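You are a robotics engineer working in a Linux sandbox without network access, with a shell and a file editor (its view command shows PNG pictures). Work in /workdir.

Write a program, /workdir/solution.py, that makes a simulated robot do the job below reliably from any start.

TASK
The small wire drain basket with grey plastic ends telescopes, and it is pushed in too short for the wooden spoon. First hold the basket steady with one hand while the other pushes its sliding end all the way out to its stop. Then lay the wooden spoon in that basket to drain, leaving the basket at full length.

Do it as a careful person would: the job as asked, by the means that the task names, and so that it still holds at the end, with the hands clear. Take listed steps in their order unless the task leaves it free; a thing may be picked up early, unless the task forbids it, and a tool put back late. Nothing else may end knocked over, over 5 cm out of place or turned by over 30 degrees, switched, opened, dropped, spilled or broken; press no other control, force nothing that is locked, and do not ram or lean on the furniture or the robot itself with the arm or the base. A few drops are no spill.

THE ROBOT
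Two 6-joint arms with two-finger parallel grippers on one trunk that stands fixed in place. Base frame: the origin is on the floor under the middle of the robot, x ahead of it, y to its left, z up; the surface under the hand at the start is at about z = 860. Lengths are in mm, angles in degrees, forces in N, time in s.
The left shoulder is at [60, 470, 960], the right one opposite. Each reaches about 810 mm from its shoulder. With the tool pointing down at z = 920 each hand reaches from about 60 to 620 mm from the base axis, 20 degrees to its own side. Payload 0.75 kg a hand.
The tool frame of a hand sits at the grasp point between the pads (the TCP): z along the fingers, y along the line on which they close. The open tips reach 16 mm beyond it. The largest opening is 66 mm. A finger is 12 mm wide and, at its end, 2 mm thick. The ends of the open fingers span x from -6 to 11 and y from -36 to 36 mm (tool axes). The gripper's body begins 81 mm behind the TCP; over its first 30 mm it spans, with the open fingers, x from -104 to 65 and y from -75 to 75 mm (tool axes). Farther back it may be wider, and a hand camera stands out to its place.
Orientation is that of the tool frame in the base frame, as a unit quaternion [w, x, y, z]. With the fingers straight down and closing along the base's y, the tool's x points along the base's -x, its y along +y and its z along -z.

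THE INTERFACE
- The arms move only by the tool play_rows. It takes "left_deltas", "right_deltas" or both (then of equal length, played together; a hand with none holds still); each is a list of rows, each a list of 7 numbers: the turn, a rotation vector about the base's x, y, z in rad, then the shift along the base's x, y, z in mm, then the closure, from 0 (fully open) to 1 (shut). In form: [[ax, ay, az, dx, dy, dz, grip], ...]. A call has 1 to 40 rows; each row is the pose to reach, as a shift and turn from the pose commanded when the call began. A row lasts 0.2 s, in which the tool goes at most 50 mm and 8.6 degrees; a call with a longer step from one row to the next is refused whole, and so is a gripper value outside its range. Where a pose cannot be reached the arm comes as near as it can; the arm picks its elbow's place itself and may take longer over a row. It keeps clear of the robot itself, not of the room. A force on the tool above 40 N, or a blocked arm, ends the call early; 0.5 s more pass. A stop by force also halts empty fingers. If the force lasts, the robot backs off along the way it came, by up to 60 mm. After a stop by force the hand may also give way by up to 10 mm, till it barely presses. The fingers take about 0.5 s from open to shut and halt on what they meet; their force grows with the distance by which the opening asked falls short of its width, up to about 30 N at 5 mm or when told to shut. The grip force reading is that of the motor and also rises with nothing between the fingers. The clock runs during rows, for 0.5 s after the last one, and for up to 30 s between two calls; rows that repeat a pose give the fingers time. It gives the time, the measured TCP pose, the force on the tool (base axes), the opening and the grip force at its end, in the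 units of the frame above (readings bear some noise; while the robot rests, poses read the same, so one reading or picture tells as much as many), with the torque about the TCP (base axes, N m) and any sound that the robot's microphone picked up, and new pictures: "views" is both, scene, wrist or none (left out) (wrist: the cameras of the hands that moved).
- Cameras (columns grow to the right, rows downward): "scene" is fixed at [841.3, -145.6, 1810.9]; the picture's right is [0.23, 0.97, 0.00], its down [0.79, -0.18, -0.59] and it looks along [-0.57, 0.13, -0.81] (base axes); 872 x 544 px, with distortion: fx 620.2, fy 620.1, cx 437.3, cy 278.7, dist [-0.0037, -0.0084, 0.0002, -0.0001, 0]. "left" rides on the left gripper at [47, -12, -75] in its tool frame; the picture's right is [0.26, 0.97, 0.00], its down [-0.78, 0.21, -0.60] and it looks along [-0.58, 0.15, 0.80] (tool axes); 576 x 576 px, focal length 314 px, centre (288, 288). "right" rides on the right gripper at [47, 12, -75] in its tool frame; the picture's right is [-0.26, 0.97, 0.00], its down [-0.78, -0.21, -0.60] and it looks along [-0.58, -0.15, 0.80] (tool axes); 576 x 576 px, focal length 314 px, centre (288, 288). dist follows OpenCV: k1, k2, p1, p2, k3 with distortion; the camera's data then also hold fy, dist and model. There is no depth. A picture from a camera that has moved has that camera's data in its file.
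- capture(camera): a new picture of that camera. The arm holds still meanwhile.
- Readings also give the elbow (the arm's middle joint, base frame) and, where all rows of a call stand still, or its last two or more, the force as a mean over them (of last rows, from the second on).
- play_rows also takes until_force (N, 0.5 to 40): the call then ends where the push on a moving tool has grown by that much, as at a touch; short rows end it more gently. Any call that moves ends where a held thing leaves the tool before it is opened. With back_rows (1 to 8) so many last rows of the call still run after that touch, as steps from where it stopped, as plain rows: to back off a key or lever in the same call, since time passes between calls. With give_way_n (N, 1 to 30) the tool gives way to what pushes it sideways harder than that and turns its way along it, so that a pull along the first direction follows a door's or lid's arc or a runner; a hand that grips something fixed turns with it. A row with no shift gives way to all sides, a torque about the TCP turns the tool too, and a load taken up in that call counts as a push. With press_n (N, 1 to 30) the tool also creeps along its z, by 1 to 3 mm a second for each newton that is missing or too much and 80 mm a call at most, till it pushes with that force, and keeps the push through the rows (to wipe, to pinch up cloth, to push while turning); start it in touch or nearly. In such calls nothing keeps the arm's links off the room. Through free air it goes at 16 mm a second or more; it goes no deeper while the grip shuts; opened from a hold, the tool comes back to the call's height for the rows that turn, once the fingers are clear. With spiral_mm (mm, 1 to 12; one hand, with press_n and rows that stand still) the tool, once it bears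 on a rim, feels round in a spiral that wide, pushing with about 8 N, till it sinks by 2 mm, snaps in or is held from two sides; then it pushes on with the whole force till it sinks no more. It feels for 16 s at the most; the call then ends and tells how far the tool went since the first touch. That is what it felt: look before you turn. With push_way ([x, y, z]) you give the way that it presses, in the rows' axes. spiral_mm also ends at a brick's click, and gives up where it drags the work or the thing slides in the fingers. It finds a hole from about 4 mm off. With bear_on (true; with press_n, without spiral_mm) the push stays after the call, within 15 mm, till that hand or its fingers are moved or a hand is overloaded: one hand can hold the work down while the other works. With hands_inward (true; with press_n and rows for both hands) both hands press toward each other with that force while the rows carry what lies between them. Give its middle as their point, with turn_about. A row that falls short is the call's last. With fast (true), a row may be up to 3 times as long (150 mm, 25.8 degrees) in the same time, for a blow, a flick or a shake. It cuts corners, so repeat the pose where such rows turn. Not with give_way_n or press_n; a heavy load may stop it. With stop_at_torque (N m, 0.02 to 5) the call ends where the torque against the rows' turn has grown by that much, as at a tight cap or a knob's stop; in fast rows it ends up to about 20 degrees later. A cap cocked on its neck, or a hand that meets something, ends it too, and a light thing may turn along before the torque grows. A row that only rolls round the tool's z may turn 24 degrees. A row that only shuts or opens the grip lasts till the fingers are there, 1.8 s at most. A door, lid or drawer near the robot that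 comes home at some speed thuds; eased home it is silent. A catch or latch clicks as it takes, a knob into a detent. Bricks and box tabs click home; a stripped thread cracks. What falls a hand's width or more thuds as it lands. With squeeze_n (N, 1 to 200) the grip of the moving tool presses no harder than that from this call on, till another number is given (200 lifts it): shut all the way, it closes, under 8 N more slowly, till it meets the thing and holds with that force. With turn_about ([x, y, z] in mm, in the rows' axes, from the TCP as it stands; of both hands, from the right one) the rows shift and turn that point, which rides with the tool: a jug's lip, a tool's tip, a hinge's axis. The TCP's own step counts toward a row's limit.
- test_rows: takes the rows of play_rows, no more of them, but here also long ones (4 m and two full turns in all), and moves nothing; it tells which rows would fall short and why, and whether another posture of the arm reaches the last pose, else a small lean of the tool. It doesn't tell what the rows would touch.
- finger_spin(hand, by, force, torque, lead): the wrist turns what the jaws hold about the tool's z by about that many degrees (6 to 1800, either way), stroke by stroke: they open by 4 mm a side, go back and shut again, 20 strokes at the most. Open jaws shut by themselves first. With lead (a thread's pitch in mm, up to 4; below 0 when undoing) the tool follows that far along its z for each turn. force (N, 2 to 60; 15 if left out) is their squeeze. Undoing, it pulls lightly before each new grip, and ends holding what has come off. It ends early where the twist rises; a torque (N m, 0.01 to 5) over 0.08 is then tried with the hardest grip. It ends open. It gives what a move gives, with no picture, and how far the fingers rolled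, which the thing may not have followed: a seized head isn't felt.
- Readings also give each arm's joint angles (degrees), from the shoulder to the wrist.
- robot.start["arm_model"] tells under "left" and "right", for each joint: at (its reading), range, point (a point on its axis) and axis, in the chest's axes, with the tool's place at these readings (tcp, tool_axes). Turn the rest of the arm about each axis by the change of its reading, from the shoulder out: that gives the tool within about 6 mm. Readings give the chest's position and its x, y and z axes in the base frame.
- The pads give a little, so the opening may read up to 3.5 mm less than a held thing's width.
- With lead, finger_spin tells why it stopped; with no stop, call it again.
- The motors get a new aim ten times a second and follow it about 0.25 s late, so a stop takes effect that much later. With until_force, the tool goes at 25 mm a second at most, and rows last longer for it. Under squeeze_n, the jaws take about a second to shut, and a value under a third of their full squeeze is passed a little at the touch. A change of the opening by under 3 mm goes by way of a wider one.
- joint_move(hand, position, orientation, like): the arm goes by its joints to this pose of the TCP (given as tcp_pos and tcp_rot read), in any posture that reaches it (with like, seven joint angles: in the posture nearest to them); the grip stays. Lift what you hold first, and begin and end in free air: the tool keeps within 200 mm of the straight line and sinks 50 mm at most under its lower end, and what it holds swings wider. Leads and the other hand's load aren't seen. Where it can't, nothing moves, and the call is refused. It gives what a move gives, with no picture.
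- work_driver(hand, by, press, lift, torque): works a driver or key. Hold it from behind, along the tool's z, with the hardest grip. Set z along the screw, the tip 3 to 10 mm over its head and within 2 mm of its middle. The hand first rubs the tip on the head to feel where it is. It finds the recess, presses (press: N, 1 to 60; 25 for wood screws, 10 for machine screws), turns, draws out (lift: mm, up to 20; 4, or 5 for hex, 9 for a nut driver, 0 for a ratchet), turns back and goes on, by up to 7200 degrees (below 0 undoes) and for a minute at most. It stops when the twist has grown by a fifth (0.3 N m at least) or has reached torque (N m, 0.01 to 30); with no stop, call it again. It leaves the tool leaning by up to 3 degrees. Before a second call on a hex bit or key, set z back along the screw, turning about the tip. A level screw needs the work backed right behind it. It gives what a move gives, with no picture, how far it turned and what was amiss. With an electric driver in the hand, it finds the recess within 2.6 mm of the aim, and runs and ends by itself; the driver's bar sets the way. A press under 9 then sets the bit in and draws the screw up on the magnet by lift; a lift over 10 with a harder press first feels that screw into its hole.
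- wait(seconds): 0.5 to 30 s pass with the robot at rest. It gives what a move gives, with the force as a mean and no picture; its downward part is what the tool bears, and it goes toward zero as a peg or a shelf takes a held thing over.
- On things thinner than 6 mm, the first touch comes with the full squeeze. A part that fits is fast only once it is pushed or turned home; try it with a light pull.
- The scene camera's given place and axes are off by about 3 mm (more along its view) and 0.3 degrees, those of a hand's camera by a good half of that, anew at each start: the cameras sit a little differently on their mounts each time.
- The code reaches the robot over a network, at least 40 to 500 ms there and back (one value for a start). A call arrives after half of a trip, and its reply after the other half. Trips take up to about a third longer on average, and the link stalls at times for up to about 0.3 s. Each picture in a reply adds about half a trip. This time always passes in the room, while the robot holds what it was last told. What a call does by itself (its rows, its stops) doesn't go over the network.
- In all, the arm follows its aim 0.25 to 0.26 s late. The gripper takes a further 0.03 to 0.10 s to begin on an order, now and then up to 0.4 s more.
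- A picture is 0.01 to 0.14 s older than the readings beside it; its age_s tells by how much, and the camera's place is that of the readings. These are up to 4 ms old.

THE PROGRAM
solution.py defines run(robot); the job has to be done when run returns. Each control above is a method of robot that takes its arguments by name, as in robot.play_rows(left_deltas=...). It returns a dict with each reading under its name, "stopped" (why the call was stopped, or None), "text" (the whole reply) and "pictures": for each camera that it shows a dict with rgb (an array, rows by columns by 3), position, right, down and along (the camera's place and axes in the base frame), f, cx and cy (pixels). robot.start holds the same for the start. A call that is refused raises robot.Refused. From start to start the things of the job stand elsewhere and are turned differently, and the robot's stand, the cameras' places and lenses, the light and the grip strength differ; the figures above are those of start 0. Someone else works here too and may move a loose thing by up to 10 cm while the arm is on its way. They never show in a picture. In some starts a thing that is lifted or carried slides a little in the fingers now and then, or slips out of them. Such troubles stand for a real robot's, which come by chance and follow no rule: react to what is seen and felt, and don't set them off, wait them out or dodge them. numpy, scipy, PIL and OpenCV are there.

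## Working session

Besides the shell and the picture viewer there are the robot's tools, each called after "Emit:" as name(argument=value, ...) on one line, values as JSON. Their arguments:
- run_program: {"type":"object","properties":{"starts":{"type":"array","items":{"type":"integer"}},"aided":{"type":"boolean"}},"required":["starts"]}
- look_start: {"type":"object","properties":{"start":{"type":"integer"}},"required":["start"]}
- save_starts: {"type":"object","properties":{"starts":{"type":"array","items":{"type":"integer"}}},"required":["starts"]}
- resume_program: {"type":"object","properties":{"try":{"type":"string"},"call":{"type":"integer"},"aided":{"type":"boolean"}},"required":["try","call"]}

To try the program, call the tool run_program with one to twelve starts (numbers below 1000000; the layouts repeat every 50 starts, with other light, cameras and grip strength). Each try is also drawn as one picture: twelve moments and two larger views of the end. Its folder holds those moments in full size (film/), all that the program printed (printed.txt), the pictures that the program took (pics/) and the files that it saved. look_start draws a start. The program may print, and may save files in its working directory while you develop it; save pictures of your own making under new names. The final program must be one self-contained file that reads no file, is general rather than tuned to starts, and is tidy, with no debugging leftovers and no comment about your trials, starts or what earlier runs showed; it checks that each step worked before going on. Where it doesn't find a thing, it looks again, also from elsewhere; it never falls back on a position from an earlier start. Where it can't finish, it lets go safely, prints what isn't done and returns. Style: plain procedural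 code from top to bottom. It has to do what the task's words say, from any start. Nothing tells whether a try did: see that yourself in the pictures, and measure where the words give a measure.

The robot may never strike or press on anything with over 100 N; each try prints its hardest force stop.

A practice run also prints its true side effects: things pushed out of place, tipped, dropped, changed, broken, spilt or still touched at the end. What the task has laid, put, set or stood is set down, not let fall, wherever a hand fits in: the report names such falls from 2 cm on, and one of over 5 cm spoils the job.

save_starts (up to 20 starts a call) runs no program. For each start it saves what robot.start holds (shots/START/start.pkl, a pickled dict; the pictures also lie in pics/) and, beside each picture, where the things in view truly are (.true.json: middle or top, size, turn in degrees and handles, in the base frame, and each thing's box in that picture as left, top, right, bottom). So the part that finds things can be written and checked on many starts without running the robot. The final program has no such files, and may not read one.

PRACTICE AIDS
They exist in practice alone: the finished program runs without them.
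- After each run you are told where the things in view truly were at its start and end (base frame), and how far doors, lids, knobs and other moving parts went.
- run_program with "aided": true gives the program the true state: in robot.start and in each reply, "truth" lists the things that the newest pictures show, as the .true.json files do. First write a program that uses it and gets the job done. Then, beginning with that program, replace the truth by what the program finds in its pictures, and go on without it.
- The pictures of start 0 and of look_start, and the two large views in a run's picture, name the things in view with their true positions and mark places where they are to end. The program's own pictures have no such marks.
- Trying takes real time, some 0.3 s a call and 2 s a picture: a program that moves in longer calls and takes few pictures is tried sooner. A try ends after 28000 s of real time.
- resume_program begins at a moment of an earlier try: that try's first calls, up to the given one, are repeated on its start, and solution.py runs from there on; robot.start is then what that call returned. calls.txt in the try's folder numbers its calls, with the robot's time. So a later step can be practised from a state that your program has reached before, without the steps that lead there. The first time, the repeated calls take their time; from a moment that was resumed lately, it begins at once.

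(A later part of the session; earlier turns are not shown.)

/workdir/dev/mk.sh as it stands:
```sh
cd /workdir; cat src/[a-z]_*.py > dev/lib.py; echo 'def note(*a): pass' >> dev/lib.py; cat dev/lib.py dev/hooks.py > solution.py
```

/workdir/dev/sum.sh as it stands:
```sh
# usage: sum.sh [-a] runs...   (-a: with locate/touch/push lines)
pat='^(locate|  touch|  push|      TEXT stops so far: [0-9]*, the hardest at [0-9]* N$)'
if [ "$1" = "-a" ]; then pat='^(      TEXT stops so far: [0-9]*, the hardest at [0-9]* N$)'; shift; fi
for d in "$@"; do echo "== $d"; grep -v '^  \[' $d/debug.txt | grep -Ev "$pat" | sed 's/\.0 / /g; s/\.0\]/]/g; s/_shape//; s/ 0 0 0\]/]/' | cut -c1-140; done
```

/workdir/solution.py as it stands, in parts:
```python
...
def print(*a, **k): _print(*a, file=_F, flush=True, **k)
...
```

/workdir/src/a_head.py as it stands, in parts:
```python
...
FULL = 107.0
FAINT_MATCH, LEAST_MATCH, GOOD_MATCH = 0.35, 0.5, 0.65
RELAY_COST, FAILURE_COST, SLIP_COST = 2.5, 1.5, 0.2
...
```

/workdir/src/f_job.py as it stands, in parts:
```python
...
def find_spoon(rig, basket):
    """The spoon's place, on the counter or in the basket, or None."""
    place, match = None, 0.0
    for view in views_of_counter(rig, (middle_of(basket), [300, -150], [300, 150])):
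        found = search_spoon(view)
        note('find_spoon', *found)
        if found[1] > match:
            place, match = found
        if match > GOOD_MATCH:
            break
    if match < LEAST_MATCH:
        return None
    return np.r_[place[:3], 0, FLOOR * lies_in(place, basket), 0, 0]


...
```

```bash
cd /workdir; python3 - <<'EOF'
def sub(f,a,b):
    s=open(f).read(); assert s.count(a)==1,(f,a,s.count(a)); open(f,'w').write(s.replace(a,b))
sub('src/f_job.py','''        if match > GOOD_MATCH:
            break''','''        if match > SURE_MATCH:
            break''')
sub('src/a_head.py','FAINT_MATCH, LEAST_MATCH, GOOD_MATCH = 0.35, 0.5, 0.65','FAINT_MATCH, LEAST_MATCH, GOOD_MATCH, SURE_MATCH = 0.35, 0.5, 0.65, 0.76')
EOF
cat > dev/final.py <<'EOF'
import glob,re,ast
parts=[]
for f in sorted(glob.glob('src/[a-z]_*.py')):
    parts.append('\n'.join(l for l in open(f).read().split('\n') if not re.match(r'\s*note\(',l)).strip('\n'))
s='\n\n\n'.join(parts)+'\n'
tree=ast.parse(s)
names={n.id for n in ast.walk(tree) if isinstance(n,ast.Name) and isinstance(n.ctx,ast.Load)}
defs=[n.name for n in tree.body if isinstance(n,ast.FunctionDef)]+[t.id for n in tree.body if isinstance(n,ast.Assign) for x in n.targets for t in ast.walk(x) if isinstance(t,ast.Name)]
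print('unused',[d for d in defs if d not in names],'lines',s.count('\n'),'longest',max(map(len,s.split('\n'))), 'note' in names)
open('solution.py','w').write(s)
EOF
python3 dev/final.py; sh dev/mk.sh
cat > dev/check.py <<'EOF'
import sys,glob
for d in sorted(glob.glob('runs/%s_start*'%sys.argv[1])): print(d, open(d+'/printed.txt').read().strip()[-80:])
EOF
```

```text
unused ['run'] lines 1254 longest 136 False
```

Emit:
run_program(starts=[72,74,58,69,77,82,52,65,73,86], aided=true)

```text
start 72: the program ran to its end; ended at 345 s after 185 calls; force stops 0; side effects: none; picture: runs/021_start72/film.png
truly, at the start (base frame, mm): drain basket middle [501.0, 263.0, 900.0], turned 17.0 degrees; drain basket sliding end middle [596.0, 292.0, 894.0], slid to -0.0 (shut 0.0, open 110.0); wooden spoon middle [291.0, -115.0, 869.0], turned -85.0 degrees; drain basket top [542.0, 275.0, 871.0], turned 17.0 degrees; slice of bread middle [630.0, 516.0, 873.0]; bread plate middle [630.0, 515.0, 870.0], turned 180.0 degrees; small plate middle [597.0, -350.0, 876.0], turned -160.0 degrees; small plate middle [598.0, -350.0, 870.0], turned 180.0 degrees
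truly, at the end (base frame, mm): drain basket middle [472.0, 254.0, 900.0], turned 18.0 degrees; drain basket sliding end middle [670.0, 319.0, 894.0], slid to 110.0 (shut 0.0, open 110.0); wooden spoon middle [571.0, 283.0, 878.0], turned 19.0 degrees; drain basket top [512.0, 267.0, 871.0], turned 18.0 degrees; small plate middle [597.0, -350.0, 876.0], turned -160.0 degrees; small plate middle [598.0, -350.0, 870.0], turned 180.0 degrees; slice of bread middle [630.0, 516.0, 873.0]; bread plate middle [630.0, 515.0, 870.0], turned 180.0 degrees
truly, parts that move: drain basket sliding end slides from 0 (shut) to 110 (open) mm: -0 at the start, -0.4 to 110 on the way, 110 at the end; toaster lever slides from 0 (shut) to 76 (open) mm: -0 at the start, -0 to -0 on the way, -0 at the end; toaster browning dial turns from 0 (shut) to 250 (open) degrees: 100 at the start, 100 to 100 on the way, 100 at the end; toaster cancel button slides from 0 (shut) to 2 (open) mm: -0 at the start, -0 to -0 on the way, -0 at the end; tea drawer slides from 0 (shut) to 420 (open) mm: 0 at the start, 0 to 0 on the way, 0 at the end

start 74: the program ran to its end; ended at 293 s after 144 calls; force stops 0; side effects: drain basket was pushed out of place; picture: runs/021_start74/film.png
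truly, at the start (base frame, mm): drain basket middle [378.0, 224.0, 900.0], turned -28.0 degrees; drain basket sliding end middle [466.0, 177.0, 894.0], slid to -0.0 (shut 0.0, open 110.0); wooden spoon middle [274.0, -185.0, 869.0], turned -74.0 degrees; drain basket top [415.0, 204.0, 871.0], turned -28.0 degrees; small plate middle [547.0, -350.0, 876.0], turned -160.0 degrees; small plate middle [548.0, -350.0, 870.0], turned 180.0 degrees; toaster cancel button middle [605.0, 50.0, 898.0], slid to -0.0 (shut 0.0, open 2.0)
truly, at the end (base frame, mm): drain basket middle [323.0, 206.0, 900.0], turned -22.0 degrees; drain basket sliding end middle [517.0, 129.0, 894.0], slid to 110.0 (shut 0.0, open 110.0); wooden spoon middle [409.0, 162.0, 877.0], turned -20.0 degrees; drain basket top [362.0, 191.0, 871.0], turned -22.0 degrees; small plate middle [547.0, -350.0, 876.0], turned -160.0 degrees; small plate middle [548.0, -350.0, 870.0], turned 180.0 degrees
truly, parts that move: drain basket sliding end slides from 0 (shut) to 110 (open) mm: -0 at the start, -0.2 to 110 on the way, 110 at the end; toaster cancel button slides from 0 (shut) to 2 (open) mm: -0 at the start, -0 to -0 on the way, -0 at the end; toaster lever slides from 0 (shut) to 76 (open) mm: -0 at the start, -0 to -0 on the way, -0 at the end; toaster browning dial turns from 0 (shut) to 250 (open) degrees: 100 at the start, 100 to 100 on the way, 100 at the end; tea drawer slides from 0 (shut) to 420 (open) mm: 0 at the start, 0 to 0 on the way, 0 at the end

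start 58: the program ran to its end; ended at 185 s after 89 calls; force stops 0; side effects: none; picture: runs/021_start58/film.png
truly, at the start (base frame, mm): drain basket middle [491.0, 225.0, 900.0], turned 13.0 degrees; drain basket sliding end middle [587.0, 247.0, 894.0], slid to -0.0 (shut 0.0, open 110.0); wooden spoon middle [296.0, -61.0, 869.0], turned -99.0 degrees; drain basket top [532.0, 234.0, 871.0], turned 13.0 degrees; small plate middle [597.0, -350.0, 876.0], turned -160.0 degrees; small plate middle [598.0, -350.0, 870.0], turned 180.0 degrees
truly, at the end (base frame, mm): drain basket middle [457.0, 219.0, 900.0], turned 19.0 degrees; drain basket sliding end middle [655.0, 287.0, 894.0], slid to 110.0 (shut 0.0, open 110.0); wooden spoon middle [556.0, 250.0, 878.0], turned 19.0 degrees; drain basket top [497.0, 233.0, 871.0], turned 19.0 degrees; slice of bread middle [630.0, 516.0, 873.0]; bread plate middle [630.0, 515.0, 870.0], turned 180.0 degrees; dishcloth middle [584.0, 681.0, 863.0]
truly, parts that move: drain basket sliding end slides from 0 (shut) to 110 (open) mm: -0 at the start, -0 to 110 on the way, 110 at the end; toaster lever slides from 0 (shut) to 76 (open) mm: -0 at the start, -0 to -0 on the way, -0 at the end; toaster cancel button slides from 0 (shut) to 2 (open) mm: -0 at the start, -0 to -0 on the way, -0 at the end; toaster browning dial turns from 0 (shut) to 250 (open) degrees: 100 at the start, 100 to 100 on the way, 100 at the end; tea drawer slides from 0 (shut) to 420 (open) mm: 0 at the start, 0 to 0 on the way, 0 at the end

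start 69: the program ran to its end; ended at 461 s after 231 calls; force stops 0; side effects: none; picture: runs/021_start69/film.png
truly, at the start (base frame, mm): drain basket middle [411.0, 96.0, 900.0], turned -32.0 degrees; drain basket sliding end middle [495.0, 43.0, 894.0], slid to -0.0 (shut 0.0, open 110.0); wooden spoon middle [285.0, -213.0, 869.0], turned -44.0 degrees; drain basket top [447.0, 73.0, 871.0], turned -32.0 degrees; toaster cancel button middle [605.0, -100.0, 898.0], slid to -0.0 (shut 0.0, open 2.0); toaster browning dial middle [602.0, -160.0, 898.0], turned to 100.0 degrees (shut 0.0, open 250.0)
truly, at the end (base frame, mm): drain basket middle [397.0, 132.0, 900.0], turned -54.0 degrees; drain basket sliding end middle [519.0, -34.0, 894.0], slid to 107.5 (shut 0.0, open 110.0); wooden spoon middle [439.0, 48.0, 879.0], turned -61.0 degrees; drain basket top [422.0, 98.0, 871.0], turned -54.0 degrees; small plate middle [547.0, -500.0, 876.0], turned -160.0 degrees; small plate middle [548.0, -500.0, 870.0], turned 180.0 degrees; slice of bread middle [580.0, 366.0, 873.0]; bread plate middle [580.0, 365.0, 870.0], turned 180.0 degrees
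truly, parts that move: drain basket sliding end slides from 0 (shut) to 110 (open) mm: -0 at the start, -0 to 107.5 on the way, 107.5 at the end; toaster cancel button slides from 0 (shut) to 2 (open) mm: -0 at the start, -0 to -0 on the way, -0 at the end; toaster browning dial turns from 0 (shut) to 250 (open) degrees: 100 at the start, 100 to 100 on the way, 100 at the end; toaster lever slides from 0 (shut) to 76 (open) mm: -0 at the start, -0 to -0 on the way, -0 at the end; tea drawer slides from 0 (shut) to 420 (open) mm: 0 at the start, 0 to 0 on the way, 0 at the end

start 77: the program ran to its end; ended at 287 s after 142 calls; force stops 0; side effects: none; picture: runs/021_start77/film.png
truly, at the start (base frame, mm): drain basket middle [453.0, 118.0, 900.0], turned 8.0 degrees; drain basket sliding end middle [551.0, 133.0, 894.0], slid to -0.0 (shut 0.0, open 110.0); wooden spoon middle [297.0, -239.0, 869.0], turned -83.0 degrees; drain basket top [495.0, 125.0, 871.0], turned 8.0 degrees; toaster browning dial middle [601.0, -110.0, 898.0], turned to 100.0 degrees (shut 0.0, open 250.0); toaster cancel button middle [605.0, -50.0, 898.0], slid to -0.0 (shut 0.0, open 2.0); slice of bread middle [580.0, 416.0, 873.0]; bread plate middle [580.0, 415.0, 870.0], turned 180.0 degrees
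truly, at the end (base frame, mm): drain basket middle [430.0, 128.0, 900.0], turned 22.0 degrees; drain basket sliding end middle [624.0, 205.0, 894.0], slid to 109.8 (shut 0.0, open 110.0); wooden spoon middle [527.0, 157.0, 877.0], turned 23.0 degrees; drain basket top [469.0, 144.0, 871.0], turned 22.0 degrees; small plate middle [547.0, -450.0, 876.0], turned -160.0 degrees; small plate middle [548.0, -450.0, 870.0], turned 180.0 degrees; dishcloth middle [534.0, 580.0, 863.0]; slice of bread middle [580.0, 416.0, 873.0]; bread plate middle [580.0, 415.0, 870.0], turned 180.0 degrees
truly, parts that move: drain basket sliding end slides from 0 (shut) to 110 (open) mm: -0 at the start, -0 to 110 on the way, 109.8 at the end; toaster browning dial turns from 0 (shut) to 250 (open) degrees: 100 at the start, 100 to 100 on the way, 100 at the end; toaster cancel button slides from 0 (shut) to 2 (open) mm: -0 at the start, -0 to -0 on the way, -0 at the end; toaster lever slides from 0 (shut) to 76 (open) mm: -0 at the start, -0 to -0 on the way, -0 at the end; tea drawer slides from 0 (shut) to 420 (open) mm: 0 at the start, 0 to 0 on the way, 0 at the end

start 82: the program ran to its end; ended at 218 s after 96 calls; force stops 0; side effects: none; picture: runs/021_start82/film.png
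truly, at the start (base frame, mm): drain basket middle [396.0, 188.0, 900.0], turned 31.0 degrees; drain basket sliding end middle [481.0, 239.0, 894.0], slid to -0.0 (shut 0.0, open 110.0); wooden spoon middle [300.0, -107.0, 869.0], turned -87.0 degrees; drain basket top [432.0, 210.0, 871.0], turned 31.0 degrees; slice of bread middle [580.0, 466.0, 873.0]; bread plate middle [580.0, 465.0, 870.0], turned 180.0 degrees; small plate middle [547.0, -400.0, 876.0], turned -160.0 degrees; small plate middle [548.0, -400.0, 870.0], turned 180.0 degrees; rice jar lid middle [735.0, 125.0, 1002.0], turned 180.0 degrees
truly, at the end (base frame, mm): drain basket middle [389.0, 183.0, 900.0], turned 21.0 degrees; drain basket sliding end middle [584.0, 258.0, 894.0], slid to 110.0 (shut 0.0, open 110.0); wooden spoon middle [486.0, 206.0, 876.0], turned 26.0 degrees; drain basket top [428.0, 198.0, 871.0], turned 21.0 degrees; slice of bread middle [580.0, 466.0, 873.0]; bread plate middle [580.0, 465.0, 870.0], turned 180.0 degrees; dishcloth middle [534.0, 631.0, 863.0]; small plate middle [547.0, -400.0, 876.0], turned -160.0 degrees; small plate middle [548.0, -400.0, 870.0], turned 180.0 degrees
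truly, parts that move: drain basket sliding end slides from 0 (shut) to 110 (open) mm: -0 at the start, -0.4 to 110 on the way, 110 at the end; toaster lever slides from 0 (shut) to 76 (open) mm: -0 at the start, -0 to -0 on the way, -0 at the end; toaster browning dial turns from 0 (shut) to 250 (open) degrees: 100 at the start, 100 to 100 on the way, 100 at the end; toaster cancel button slides from 0 (shut) to 2 (open) mm: -0 at the start, -0 to -0 on the way, -0 at the end

start 52: the program ran to its end; ended at 324 s after 142 calls; force stops 3, the hardest at 40 N; side effects: none; picture: runs/021_start52/film.png
truly, at the start (base frame, mm): drain basket middle [421.0, 67.0, 900.0], turned 2.0 degrees; drain basket sliding end middle [520.0, 70.0, 894.0], slid to -0.0 (shut 0.0, open 110.0); wooden spoon middle [295.0, -188.0, 869.0], turned -90.0 degrees; drain basket top [463.0, 68.0, 871.0], turned 2.0 degrees; toaster cancel button middle [605.0, -100.0, 898.0], slid to -0.0 (shut 0.0, open 2.0); toaster browning dial middle [601.0, -160.0, 898.0], turned to 100.0 degrees (shut 0.0, open 250.0)
truly, at the end (base frame, mm): drain basket middle [405.0, 57.0, 900.0], turned 21.0 degrees; drain basket sliding end middle [601.0, 130.0, 894.0], slid to 109.9 (shut 0.0, open 110.0); wooden spoon middle [496.0, 87.0, 879.0], turned 15.0 degrees; drain basket top [445.0, 72.0, 871.0], turned 21.0 degrees; small plate middle [547.0, -500.0, 876.0], turned -160.0 degrees; small plate middle [548.0, -500.0, 870.0], turned 180.0 degrees; dishcloth middle [534.0, 530.0, 863.0]; slice of bread middle [580.0, 366.0, 873.0]; bread plate middle [580.0, 365.0, 870.0], turned 180.0 degrees
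truly, parts that move: drain basket sliding end slides from 0 (shut) to 110 (open) mm: -0 at the start, -0 to 110 on the way, 109.9 at the end; toaster cancel button slides from 0 (shut) to 2 (open) mm: -0 at the start, -0 to -0 on the way, -0 at the end; toaster browning dial turns from 0 (shut) to 250 (open) degrees: 100 at the start, 100 to 100 on the way, 100 at the end; toaster lever slides from 0 (shut) to 76 (open) mm: -0 at the start, -0 to -0 on the way, -0 at the end; tea drawer slides from 0 (shut) to 420 (open) mm: 0 at the start, 0 to 0 on the way, 0 at the end

start 65: the program ran to its end; ended at 284 s after 149 calls; force stops 0; side effects: none; picture: runs/021_start65/film.png
truly, at the start (base frame, mm): drain basket middle [511.0, 55.0, 900.0], turned 176.0 degrees; drain basket sliding end middle [412.0, 62.0, 894.0], slid to -0.0 (shut 0.0, open 110.0); wooden spoon middle [326.0, -164.0, 869.0], turned -90.0 degrees; drain basket top [469.0, 58.0, 871.0], turned 176.0 degrees; toaster browning dial middle [652.0, -110.0, 898.0], turned to 100.0 degrees (shut 0.0, open 250.0); toaster cancel button middle [655.0, -50.0, 898.0], slid to -0.0 (shut 0.0, open 2.0)
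truly, at the end (base frame, mm): drain basket middle [517.0, 67.0, 900.0], turned 177.0 degrees; drain basket sliding end middle [309.0, 76.0, 893.0], slid to 109.8 (shut 0.0, open 110.0); wooden spoon middle [420.0, 77.0, 875.0], turned 4.0 degrees; drain basket top [475.0, 69.0, 870.0], turned 177.0 degrees; dishcloth middle [584.0, 581.0, 863.0]; slice of bread middle [630.0, 416.0, 873.0]; bread plate middle [630.0, 415.0, 870.0], turned 180.0 degrees
truly, parts that move: drain basket sliding end slides from 0 (shut) to 110 (open) mm: -0 at the start, -0 to 110 on the way, 109.8 at the end; toaster browning dial turns from 0 (shut) to 250 (open) degrees: 100 at the start, 100 to 100 on the way, 100 at the end; toaster cancel button slides from 0 (shut) to 2 (open) mm: -0 at the start, -0 to -0 on the way, -0 at the end; tea drawer slides from 0 (shut) to 420 (open) mm: 0 at the start, 0 to 0 on the way, 0 at the end; toaster lever slides from 0 (shut) to 76 (open) mm: -0 at the start, -0 to -0 on the way, -0 at the end

start 73: the program ran to its end; ended at 222 s after 129 calls; force stops 0; side effects: none; picture: runs/021_start73/film.png
truly, at the start (base frame, mm): drain basket middle [442.0, 27.0, 900.0], turned -131.0 degrees; drain basket sliding end middle [378.0, -48.0, 894.0], slid to -0.0 (shut 0.0, open 110.0); wooden spoon middle [232.0, -66.0, 869.0], turned -87.0 degrees; drain basket top [415.0, -5.0, 871.0], turned -131.0 degrees; slice of bread middle [580.0, 466.0, 873.0]; bread plate middle [580.0, 465.0, 870.0], turned 180.0 degrees; dishcloth middle [534.0, 630.0, 863.0]; small plate middle [547.0, -400.0, 876.0], turned -160.0 degrees; small plate middle [548.0, -400.0, 870.0], turned 180.0 degrees
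truly, at the end (base frame, mm): drain basket middle [445.0, 29.0, 900.0], turned -134.0 degrees; drain basket sliding end middle [300.0, -122.0, 894.0], slid to 110.0 (shut 0.0, open 110.0); wooden spoon middle [369.0, -43.0, 877.0], turned -134.0 degrees; drain basket top [415.0, -2.0, 871.0], turned -134.0 degrees; small plate middle [547.0, -400.0, 876.0], turned -160.0 degrees; small plate middle [548.0, -400.0, 870.0], turned 180.0 degrees; slice of bread middle [580.0, 466.0, 873.0]; bread plate middle [580.0, 465.0, 870.0], turned 180.0 degrees; dishcloth middle [534.0, 630.0, 863.0]
truly, parts that move: drain basket sliding end slides from 0 (shut) to 110 (open) mm: -0 at the start, -0.1 to 110 on the way, 110 at the end; toaster lever slides from 0 (shut) to 76 (open) mm: -0 at the start, -0 to -0 on the way, -0 at the end; toaster cancel button slides from 0 (shut) to 2 (open) mm: -0 at the start, -0 to -0 on the way, -0 at the end; tea drawer slides from 0 (shut) to 420 (open) mm: 0 at the start, 0 to 0 on the way, 0 at the end; toaster browning dial turns from 0 (shut) to 250 (open) degrees: 100 at the start, 100 to 100 on the way, 100 at the end

start 86: the program ran to its end; ended at 198 s after 105 calls; force stops 0; side effects: none; picture: runs/021_start86/film.png
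truly, at the start (base frame, mm): drain basket middle [510.0, 117.0, 900.0], turned -90.0 degrees; drain basket sliding end middle [510.0, 18.0, 894.0], slid to -0.0 (shut 0.0, open 110.0); wooden spoon middle [347.0, -108.0, 869.0], turned -99.0 degrees; drain basket top [510.0, 75.0, 871.0], turned -90.0 degrees; dishcloth middle [584.0, 630.0, 863.0]; toaster browning dial middle [652.0, -60.0, 898.0], turned to 100.0 degrees (shut 0.0, open 250.0); small plate middle [597.0, -400.0, 876.0], turned -160.0 degrees
truly, at the end (base frame, mm): drain basket middle [534.0, 202.0, 900.0], turned -94.0 degrees; drain basket sliding end middle [518.0, -7.0, 894.0], slid to 110.0 (shut 0.0, open 110.0); wooden spoon middle [513.0, 109.0, 876.0], turned -89.0 degrees; drain basket top [531.0, 159.0, 871.0], turned -94.0 degrees; small plate middle [597.0, -400.0, 876.0], turned -160.0 degrees; small plate middle [598.0, -400.0, 870.0], turned 180.0 degrees; slice of bread middle [630.0, 466.0, 873.0]; bread plate middle [630.0, 465.0, 870.0], turned 180.0 degrees; dishcloth middle [584.0, 630.0, 863.0]
truly, parts that move: drain basket sliding end slides from 0 (shut) to 110 (open) mm: -0 at the start, -0 to 110 on the way, 110 at the end; toaster browning dial turns from 0 (shut) to 250 (open) degrees: 100 at the start, 100 to 100 on the way, 100 at the end; toaster lever slides from 0 (shut) to 76 (open) mm: -0 at the start, -0 to -0 on the way, -0 at the end; tea drawer slides from 0 (shut) to 420 (open) mm: 0 at the start, 0 to 0 on the way, 0 at the end; toaster cancel button slides from 0 (shut) to 2 (open) mm: -0 at the start, -0 to -0 on the way, -0 at the end
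```

```bash
cd /workdir; python3 dev/brief.py 021; sh dev/sum.sh -a runs/021_start74 | grep -vE "touch|spoon \[|TEXT" | cut -c1-125 | head -40;  sh dev/sum.sh -a runs/021_start69 | grep -vE "touch|spoon \[|TEXT|^locate" | cut -c1-125 | head -50
```

```text
52: fb0/0.64 fs0.69 fs0.88 MV r c8.8 spot ag1.00 g16 l16 relT S324,-189,869,-65,0 fb0/0.64 fs0.76 r-30 r23 EXT r c5.1 w26 [-24 -0.2 21] h31 STOP[77]F 40  STOP[80]F 40  bk7 fb110/0.73 fs0.69 fs0.29 fs0.97 MV l c8.6 bed ag0.93 STOP[114]F 40  g16 l16 lo0.63 ag0.63 relT S496,87,879,15,11 fb110/0.69 fs0.62 fs0.97 Done.
58: fb-0/0.91 fs0.95 r-23 r20 EXT r c8.6 w26 [-36 0 7] h30 bk4 fb111/0.83 fs0.95 MV l c0.6 bed g16 l16 relT S556,250,878,19,4 fb111/0.79 fs0.98 Done.
65: fb1/0.92 fs0.97 MV r c9.2 spot ag0.98 relF S296,-222,869,-88,0 fb1/0.93 fs0.97 r64 r64 EXT l c6.2 w0 [0 0 0] h48 bk4 fb110/0.86 fs0.97 MV r c9.2 spot g16 l16 relT S325,-188,869,-74,0 fb110/0.86 fs0.98 MV l c5.8 bed ag0.88 g16 l16 lo0.46 ag0.76 lo0.61 ag0.61 relT S420,77,875,4,2 fb110/0.80 fs0.93 Done.
69: fb0/0.85 fs0.96 r30 r96 EXT l c3.7 w0 [0 0 -21] ag0.88 fb0/0.84 fs0.96 r-31 r25 EXT l c5.2 w0 [-72.9 -28.9 -4.4] h31 bk1 fb-3/0.48 fb81/0.85 fs0.96 r-29 r-4 EXT l c9.6 w26 [-11.2 23.4 -0.5] h31 bk0 fb107/0.85 fs0.96 r-4 r-4 EXT l c7.3 w0 [0 0 0] h31 bk0 fb108/0.85 fs0.96 MV r c3.4 spot g16 l16 relT S289,-62,869,-57,0 fb108/0.85 fs0.94 MV l c0.4 bed g16 l16 relT S439,48,879,-61,2 fb108/0.80 fs0.78 Done.
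72: fb0/0.90 fs0.91 r17 r18 EXT l c11.3 wsh [-36 -12 0] h31 fb-0/0.91 fs0.91 r9 r9 EXT r c8.1 w26 [0 0 0] h27 bk5 fb110/0.89 fs0.91 MV l c1.5 bed g16 l0. relF S297,-99,869,-75,0 fb110/0.89 fs0.90 MV l c1.3 bed g16 STOP[113]the held thing left the tool; the commanded p l0. relF S324,-77,869,-88,0 fb110/0.88 fs0.94 MV l c1.2 bed g16 STOP[138]the held thing left the tool; the commanded p l0. relF S320,-73,869,-79,0 fb110/0.89 fs0.94 MV l c1.2 bed g16 l16 relT S571,283,878,19,5 fb109/0.83 fs0.84 Done.
73: fb-0/0.92 fs0.60 fs0.88 MV r c10.5 spot g18 l16 relT S229,86,869,-108,0 fb-0/0.93 fs0.95 r37 r37 EXT l c1.6 w0 [0 0 0] h32 bk10 fb110/0.90 fs0.94 MV r c1.1 bed g16 l16 relT S369,-43,877,-134,2 fb110/0.83 fs0.80 Done.
74: fb1/0.89 fs0.93 r-30 r7 EXT r c11.0 w0 [-36 12 0] ag0.93 h37 bk6 fb110/0.88 fs0.93 MV r c3.2 spot ag0.92 relF S308,-240,869,-74,0 fb110/0.88 fs0.93 MV r c3.8 spot g16 l16 relT S317,-96,869,-92,0 fb110/0.88 fs0.92 MV l c1.1 bed g16 l16 relT S409,162,877,-20,1 fb109/0.82 fs0.92 Done.
77: fb0/0.78 fs0.88 r-50 r17 EXT r c4.9 w26 [-24 12 14] h31 bk2 fb110/0.80 fs0.88 MV r c5.8 spot g16 l16 relT S288,-123,869,-88,0 fb110/0.79 fs0.62 fs0.38 fs0.97 MV l c2.2 bed g16 l16 lo0.64 ag0.64 relT S527,157,877,23,2 fb110/0.73 fs0.69 fs0.93 Done.
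82: fb0/0.86 fs0.94 r-42 r16 EXT r c4.2 w0 [0 -12 -14] h28 bk4 fb110/0.79 fs0.94 MV l c1.7 bed g16 l16 relT S486,206,876,26,1 fb110/0.72 fs0.61 fs0.93 Done.
86: fb0/0.90 fs0.96 r21 r21 EXT l c1.0 w66 [0 0 0] lo0.13 ag0.80 fb0/0.91 fs0.96 r36 r36 EXT l c3.4 w66 [0 0 0] h33 bk7 fb110/0.86 fs0.96 MV l c3.1 bed g16 l16 relT S513,109,876,-89,1 fb110/0.82 fs0.91 Done.
== runs/021_start74
find_basket [385.8 234.3 -28.3 1] 0.89  | B378,224,-28,-0 S274,-185,869,-74,0
locate h basket [384.5 230 -27.4 1 -11.1 -0.6 3.1] 0.96 
room -30.40 
room then 6.99 
extend right 10.97 0 [-36 12 0] 
locate h basket [363.4 231.8 -25.5 1 1.2 0.5 -2.7] 0.93 
  again [363.4 231.8 -25.5 1 0.9 0.5 -2.8] 0.93 
locate h basket [366.5 233.7 -25.3 1 -2.8 0.7 -2.8] 0.94 
locate h basket [368.9 233 -25.4 1 -1.6 0.5 -3.1] 0.92 
held 37.40  | B379,223,-29,-0 S274,-185,869,-74,0
locate h basket [341.1 240.8 -28 1 -9 0.1 1] 0.92  | B342,236,-29,-0 S274,-185,869,-74,0
locate h basket [341.2 240.3 -27.9 1 -8.3 0.2 0.6] 0.90 
  push -4.30 5.21 -0.05  | B341,236,-29,101 S274,-185,869,-74,0
  push 1.55 5.84 -0.05  | B341,236,-29,107 S274,-185,869,-74,0
  push 4.99 3.44 0.84  | B342,236,-29,110 S274,-185,869,-74,0
  push 5.34 0.35 5.78  | B347,233,-30,110 S274,-185,869,-74,0
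  backed 5.86 
find_basket [331.7 217.6 -21.9 109.5] 0.88  | B323,206,-22,110 S274,-185,869,-74,0
move right 3.20 False [-20 0 16] [0 0 -1] [337 -60 860] 
  again [315.1 -231.5 -71.2 0 0.1 0.8 -0.4] 0.92 
released False 
find_basket [331.7 217.5 -21.9 109.5] 0.88 
move right 3.82 False [-20 0 16] [0 0 -1] [320.1 -90 860] 
gripped 16.40  | B323,206,-22,110 S307,-240,869,-74,0
lifted 16.40  | B323,206,-22,110 S327,-240,954,-74,1
released True 
find_basket [331.7 217.6 -21.9 109.5] 0.88 
move left 1.11 True [-24.9 0 17.4] [0.3 0 -1] [97.5 0 11] 
gripped 16.20  | B323,206,-22,110 S314,-96,870,-92,0
lifted 16.20  | B323,206,-22,110 S335,-93,953,-92,0
locate h basket [321.2 206.2 -19.9 110 -6.3 1.4 -0.1] 0.81  | B323,206,-22,110 S418,172,986,-23,2
locate h basket [321.1 203.7 -18.9 110 -9.8 2 -3.7] 0.70  | B323,206,-22,110 S410,163,924,-21,1
released True  | B323,206,-22,110 S409,162,877,-20,1
find_basket [331.9 217.7 -22 109.3] 0.82 
Done.
== runs/021_start69
find_basket [419.3 92.8 -32 0.3] 0.85  | B411,96,-32,-0 S285,-213,869,-44,0
room 29.60 
room then 95.59 
extend left 3.71 0 [0 0 -21] 
  again [480.2 122.1 -51.1 0.3 -6 -0.2 -3.3] 0.88 
find_basket [492.2 133.7 -48.6 0.2] 0.84 
room -31.30 
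room then 25.38 
extend left 5.20 0 [-72.9 -28.9 -4.4] 
held 31.30  | B485,138,-48,0 S285,-213,869,-44,0
  push -37.41 5.77 0.66  | B413,110,-50,73 S285,-213,869,-44,0
  push -37.15 0.26 0.59 
  push -37.31 -0.16 0.59 
  push -37.20 0.11 0.59 
  push -37.17 0.03 0.52  | B413,111,-50,73 S285,-213,869,-44,0
  backed 0.67  | B413,110,-50,74 S285,-213,869,-44,0
find_basket [505.7 -9 -52.2 -3.3] 0.48  | B411,110,-52,81 S285,-213,869,-44,0
find_basket [418.5 105.4 -52.4 81.2] 0.85 
room -28.83 
room then -3.97 
extend left 9.60 26 [-11.2 23.4 -0.5] 
held 31.00 
  push -11.20 5.95 0.14  | B399,132,-53,99 S285,-213,869,-44,0
  push -4.23 6.96 0.06  | B400,133,-53,106 S285,-213,869,-44,0
  push -3.82 0.41 0.06  | B400,133,-53,107 S285,-213,869,-44,0
  push -3.72 0.10 0.08  | B399,133,-53,107 S285,-213,869,-44,0
  backed 0.04  | B399,132,-54,107 S285,-213,869,-44,0
find_basket [404.7 128 -54 106.9] 0.85  | B397,132,-54,107 S285,-213,869,-44,0
room -3.73 
room then -3.73 
extend left 7.26 0 [0 0 0] 
held 31.00  | B397,133,-54,107 S285,-213,869,-44,0
  push -8.74 -0.54 0.08 
  push -7.84 0.90 0.31  | B397,132,-54,107 S285,-213,869,-44,0
  backed 0.39  | B397,132,-54,108 S285,-213,869,-44,0
find_basket [403.9 127.9 -53.9 107.5] 0.85 
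move right 3.37 False [-20 0 16] [0 0 -1] [289.1 -60 860] 
gripped 16.20  | B397,132,-54,108 S286,-211,870,-44,0
lifted 16.20  | B397,132,-54,108 S304,-215,950,-44,1
released True  | B397,132,-54,108 S289,-62,869,-57,0
find_basket [403.9 127.9 -53.9 107.5] 0.85 
move left 0.37 True [-23.3 0 17.1] [0.2 0 -1] [97.5 -12 11] 
gripped 16.10  | B397,132,-54,108 S290,-61,869,-58,0
lifted 16.10  | B397,132,-54,108 S307,-61,948,-58,1
released True  | B397,132,-54,108 S439,48,879,-61,2
find_basket [403.8 128.1 -53.9 107.6] 0.80 
Done.
```

```bash
cd /workdir && wc -l src/*.py && cat src/a_head.py src/c_move.py
```

```text
   72 src/a_head.py
  299 src/b_see.py
  145 src/c_move.py
  305 src/d_plan.py
   90 src/e_plan2.py
  359 src/f_job.py
 1270 total
"""Extend the telescoping drain basket with two hands, then lay the wooden spoon in it.

Lengths are in mm. Poses are 4 x 4 matrices. The basket's own frame has u along the rods
toward the sliding end, v across them and z up from the counter.
"""
import itertools

import cv2
import numpy as np
from scipy.spatial.transform import Rotation

TABLE = 860.0
TRAVEL = 110.0
RIM = 81.0
FLOOR = 11.0
HALF_WIDTH = 93.3
FIXED_WALL, FIXED_EDGE = -85.4, -121.0
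SLIDING_WALL, SLIDING_EDGE = 170.4, 196.4
SLIDING_COLLAR, FIXED_COLLAR = -27.3, 112.3
OPEN_WIDTH = 66.0
TIP = 16.0
FIRST_LOOK, HOVER = 112.0, 75.0
RUN_UP = 20.0
CARRY = 115.0
PICK_WIDTH, RELEASE_WIDTH = 50.0, 40.0
SPOON_WIDTHS = (8.0, 32.0)
FULL = 107.0
FAINT_MATCH, LEAST_MATCH, GOOD_MATCH, SURE_MATCH = 0.35, 0.5, 0.65, 0.76
RELAY_COST, FAILURE_COST, SLIP_COST = 2.5, 1.5, 0.2
ROUNDS = 24
LEEWAY = 38.0
CLEAR_FRONT = 300.0
HANDS = ("left", "right")
OTHER = {"left": "right", "right": "left"}
DOWN = np.diag([-1.0, 1.0, -1.0])
CAMERA_PLACE, CAMERA_AXIS = np.array([47.0, 0, -75]), np.array([-0.58, 0, 0.81])
CLEAR_SIGHT = np.array([-0.42, 0, 0.907])
SAGGING = (0, 1, 1, 0, 0, 0)
CORNERS = np.array(list(itertools.product((0, 1), repeat=3)))


# ---------------------------------------------------------------- geometry

def turn(axis, degrees):
    """Rotation matrices about one of the axes x, y and z."""
    vectors = np.outer(degrees, np.eye(3)["xyz".index(axis)])
    return Rotation.from_rotvec(vectors, degrees=True).as_matrix().reshape(np.shape(degrees) + (3, 3))


def pose(position, rotation):
    position, rotation = np.asarray(position, float), np.asarray(rotation, float)
    out = np.zeros(np.broadcast_shapes(position.shape[:-1], rotation.shape[:-2]) + (4, 4))
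    out[..., :3, :3], out[..., :3, 3], out[..., 3, 3] = rotation, position, 1.0
    return out


def shifted(frame, shift):
    return pose(frame[..., :3, 3] + shift, frame[..., :3, :3])


def apply(frame, points):
    return np.asarray(points, float) @ np.swapaxes(frame[..., :3, :3], -1, -2) + frame[..., None, :3, 3]


def wrap(degrees):
    return (degrees + 180.0) % 360.0 - 180.0


def rotation_between(start, end):
    return Rotation.from_matrix(end[:3, :3] @ start[:3, :3].T).as_rotvec()


# ---------------------------------------------------------------- moving

def tool_pose(rig, hand):
    reading = rig["reading"]
    w, x, y, z = reading[hand + "_tcp_rot"]
    return pose(reading[hand + "_tcp_pos"], Rotation.from_quat([x, y, z, w]).as_matrix())


def opening(rig, hand):
    return rig["reading"][hand + "_grip_width"]


def line(start, end, step):
    """Poses along a straight move, at most a step and 8 degrees apart."""
    shift, rotation = end[:3, 3] - start[:3, 3], rotation_between(start, end)
    count = int(max(np.linalg.norm(shift) / step, np.degrees(np.linalg.norm(rotation)) / 8)) + 1
    shares = np.arange(1, count + 1)[:, None] / count
    return pose(start[:3, 3] + shares * shift, Rotation.from_rotvec(shares * rotation).as_matrix() @ start[:3, :3])


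def command_for(arm, joints, senses):
    """The pose to command so that joints which trail by their friction come to rest at these angles.

    A sense is 1 for a joint that last turned up its scale and -1 for one that turned down it.
    The shoulder's friction grows with the arm's reach.
    """
    tool = links_for(arm, joints)[1]
    reach = np.linalg.norm((tool[..., :3, 3] - 100 * tool[..., :3, 2] - arm["shoulder"])[..., :2], axis=-1)
    slack = np.array([0.12, 0.0, 0.3, 0.12, 0.2, 0.12]) + np.multiply.outer(reach, [0, 0.002, 0, 0, 0, 0])
    sag = np.array([0.0, 0.0, 0.45, 0.0, 0.1, 0.0]) + np.multiply.outer(reach, [0, 0.0028, 0, 0, 0, 0])
    return links_for(arm, joints - sag + slack * senses)[1]


def send(rig, hand, origin, commands, **options):
    """Play some poses as rows from the pose last commanded. Gives the reason of an early stop, or None."""
    rows = [[*rotation_between(origin, tool).tolist(), *(tool - origin)[:3, 3].tolist(), rig["closure"][hand]]
            for tool in commands]
    try:
        rig["reading"] = rig["robot"].play_rows(**{hand + "_deltas": rows}, **options)
    except rig["robot"].Refused as refusal:
        return str(refusal)
    if rig["reading"]["stopped"]:
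        rig["senses"][hand][:] = SAGGING
    return rig["reading"]["stopped"]


def play(rig, hand, path):
    """Take a hand along some poses, reckoned from where it is read. Gives the reason of an early stop, or None."""
    arm, senses = rig["arm"][hand], rig["senses"][hand]
    joints = joints_for(arm, np.array([tool_pose(rig, hand), *path]))
    commands = [command_for(arm, joints[0], senses)]
    for last, wanted in zip(joints, joints[1:]):
        turning = (np.abs(wanted - last) > 0.04) & (np.sign(wanted - last) != senses)
        senses[turning] = np.sign(wanted - last)[turning]
        if turning[1]:
            commands.extend(line(commands[-1], command_for(arm, last, senses), 45))
        commands.extend(line(commands[-1], command_for(arm, wanted, senses), 45))
    for first in range(0, len(commands) - 1, 40):
        stopped = send(rig, hand, commands[first], commands[first + 1:first + 41])
        if stopped:
            return stopped
    return None


def slide_to(rig, hand, goal, step=15.0):
    return play(rig, hand, line(tool_pose(rig, hand), goal, step))


def miss(rig, hand, goal):
    return np.linalg.norm((tool_pose(rig, hand) - goal)[:3, 3])


def settle_at(rig, hand, goal, within=3.0, step=15.0):
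    """Move in a line and correct until the reading agrees or a second stop comes. True where the hand got near the goal."""
    stops = 0
    for _ in range(4):
        stops += bool(slide_to(rig, hand, goal, step))
        if stops > 1 or miss(rig, hand, goal) < within:
            break
    return miss(rig, hand, goal) < within + 8


def set_opening(rig, hand, width, **options):
    """Open or shut a hand where it stands, going on where a stop halts the fingers."""
    rig["closure"][hand] = float(np.clip(1 - width / OPEN_WIDTH, 0, 1))
    for _ in range(3):
        if not send(rig, hand, np.eye(4), [np.eye(4)] * 2, **options):
            break


def joint_path(arm, waypoints):
    """Poses along straight moves of the joints through some waypoints."""
    path = []
    for start, end in zip(waypoints, waypoints[1:]):
        fine = links_for(arm, np.linspace(joints_for(arm, start), joints_for(arm, end), 41))[1]
        length = max(np.linalg.norm(np.diff(fine[:, :3, 3], axis=0), axis=1).max() / 32,
                     max(np.linalg.norm(rotation_between(a, b)) for a, b in zip(fine, fine[1:])) / np.radians(6.5))
        count = int(40 * length) + 2
        path.extend(links_for(arm, np.linspace(joints_for(arm, start), joints_for(arm, end), count))[1][1:])


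def raised(arm, tool, height):
    """A pose at least this high, drawn toward the shoulder as far as the reach demands."""
    inward = np.r_[(arm["shoulder"] - tool[:3, 3])[:2], 0]
    inward /= np.linalg.norm(inward)
    tools = shifted(tool, np.outer(np.arange(0, 200, 10), inward) + [0, 0, max(height - tool[2, 3], 0)])
    return tools[np.argmin(strain(arm, tools) + 0.1 * np.arange(len(tools)))]


def route(rig, hand, goal):
    """A path through free air over the things on the counter that keeps clear of the other arm."""
    arm, start, other = rig["arm"][hand], tool_pose(rig, hand), tool_pose(rig, OTHER[hand])
    lowest = min(TABLE + 135, start[2, 3] - 20, goal[2, 3] - 20)
    far = np.linalg.norm((goal - start)[:3, 3]) > 90 or np.linalg.norm(rotation_between(start, goal)) > 0.6
    options = [] if far else [[start, goal]]
    for height in (TABLE + 185, TABLE + 250):
        options.append([start, raised(arm, start, height), raised(arm, goal, height), goal])
    options.append([start, raised(arm, start, TABLE + 250), rig["parking"][hand], raised(arm, goal, TABLE + 250), goal])
    best = None
    for waypoints in options:
        path = joint_path(arm, waypoints)
        gap = min(arms_gap(rig, {hand: tool, OTHER[hand]: other}) for tool in path[::-2])
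        if path[:, 2, 3].min() >= lowest and (best is None or gap > best[1]):
            best = (path, gap)
        if best is not None and best[1] > 45:
            break
    return path if best is None else best[0]


def travel(rig, hand, goal):
    """Carry a hand through free air to a pose. True where it got there."""
    for _ in range(2):
        if not play(rig, hand, route(rig, hand, goal)):
            return settle_at(rig, hand, goal, 5.0)
    return False


def look(rig, camera):
    picture = rig["robot"].capture(camera=camera)["pictures"][camera]
    if camera == "scene":
        return make_view(picture)
    return make_view(picture, tool_pose(rig, camera), opening(rig, camera))
```

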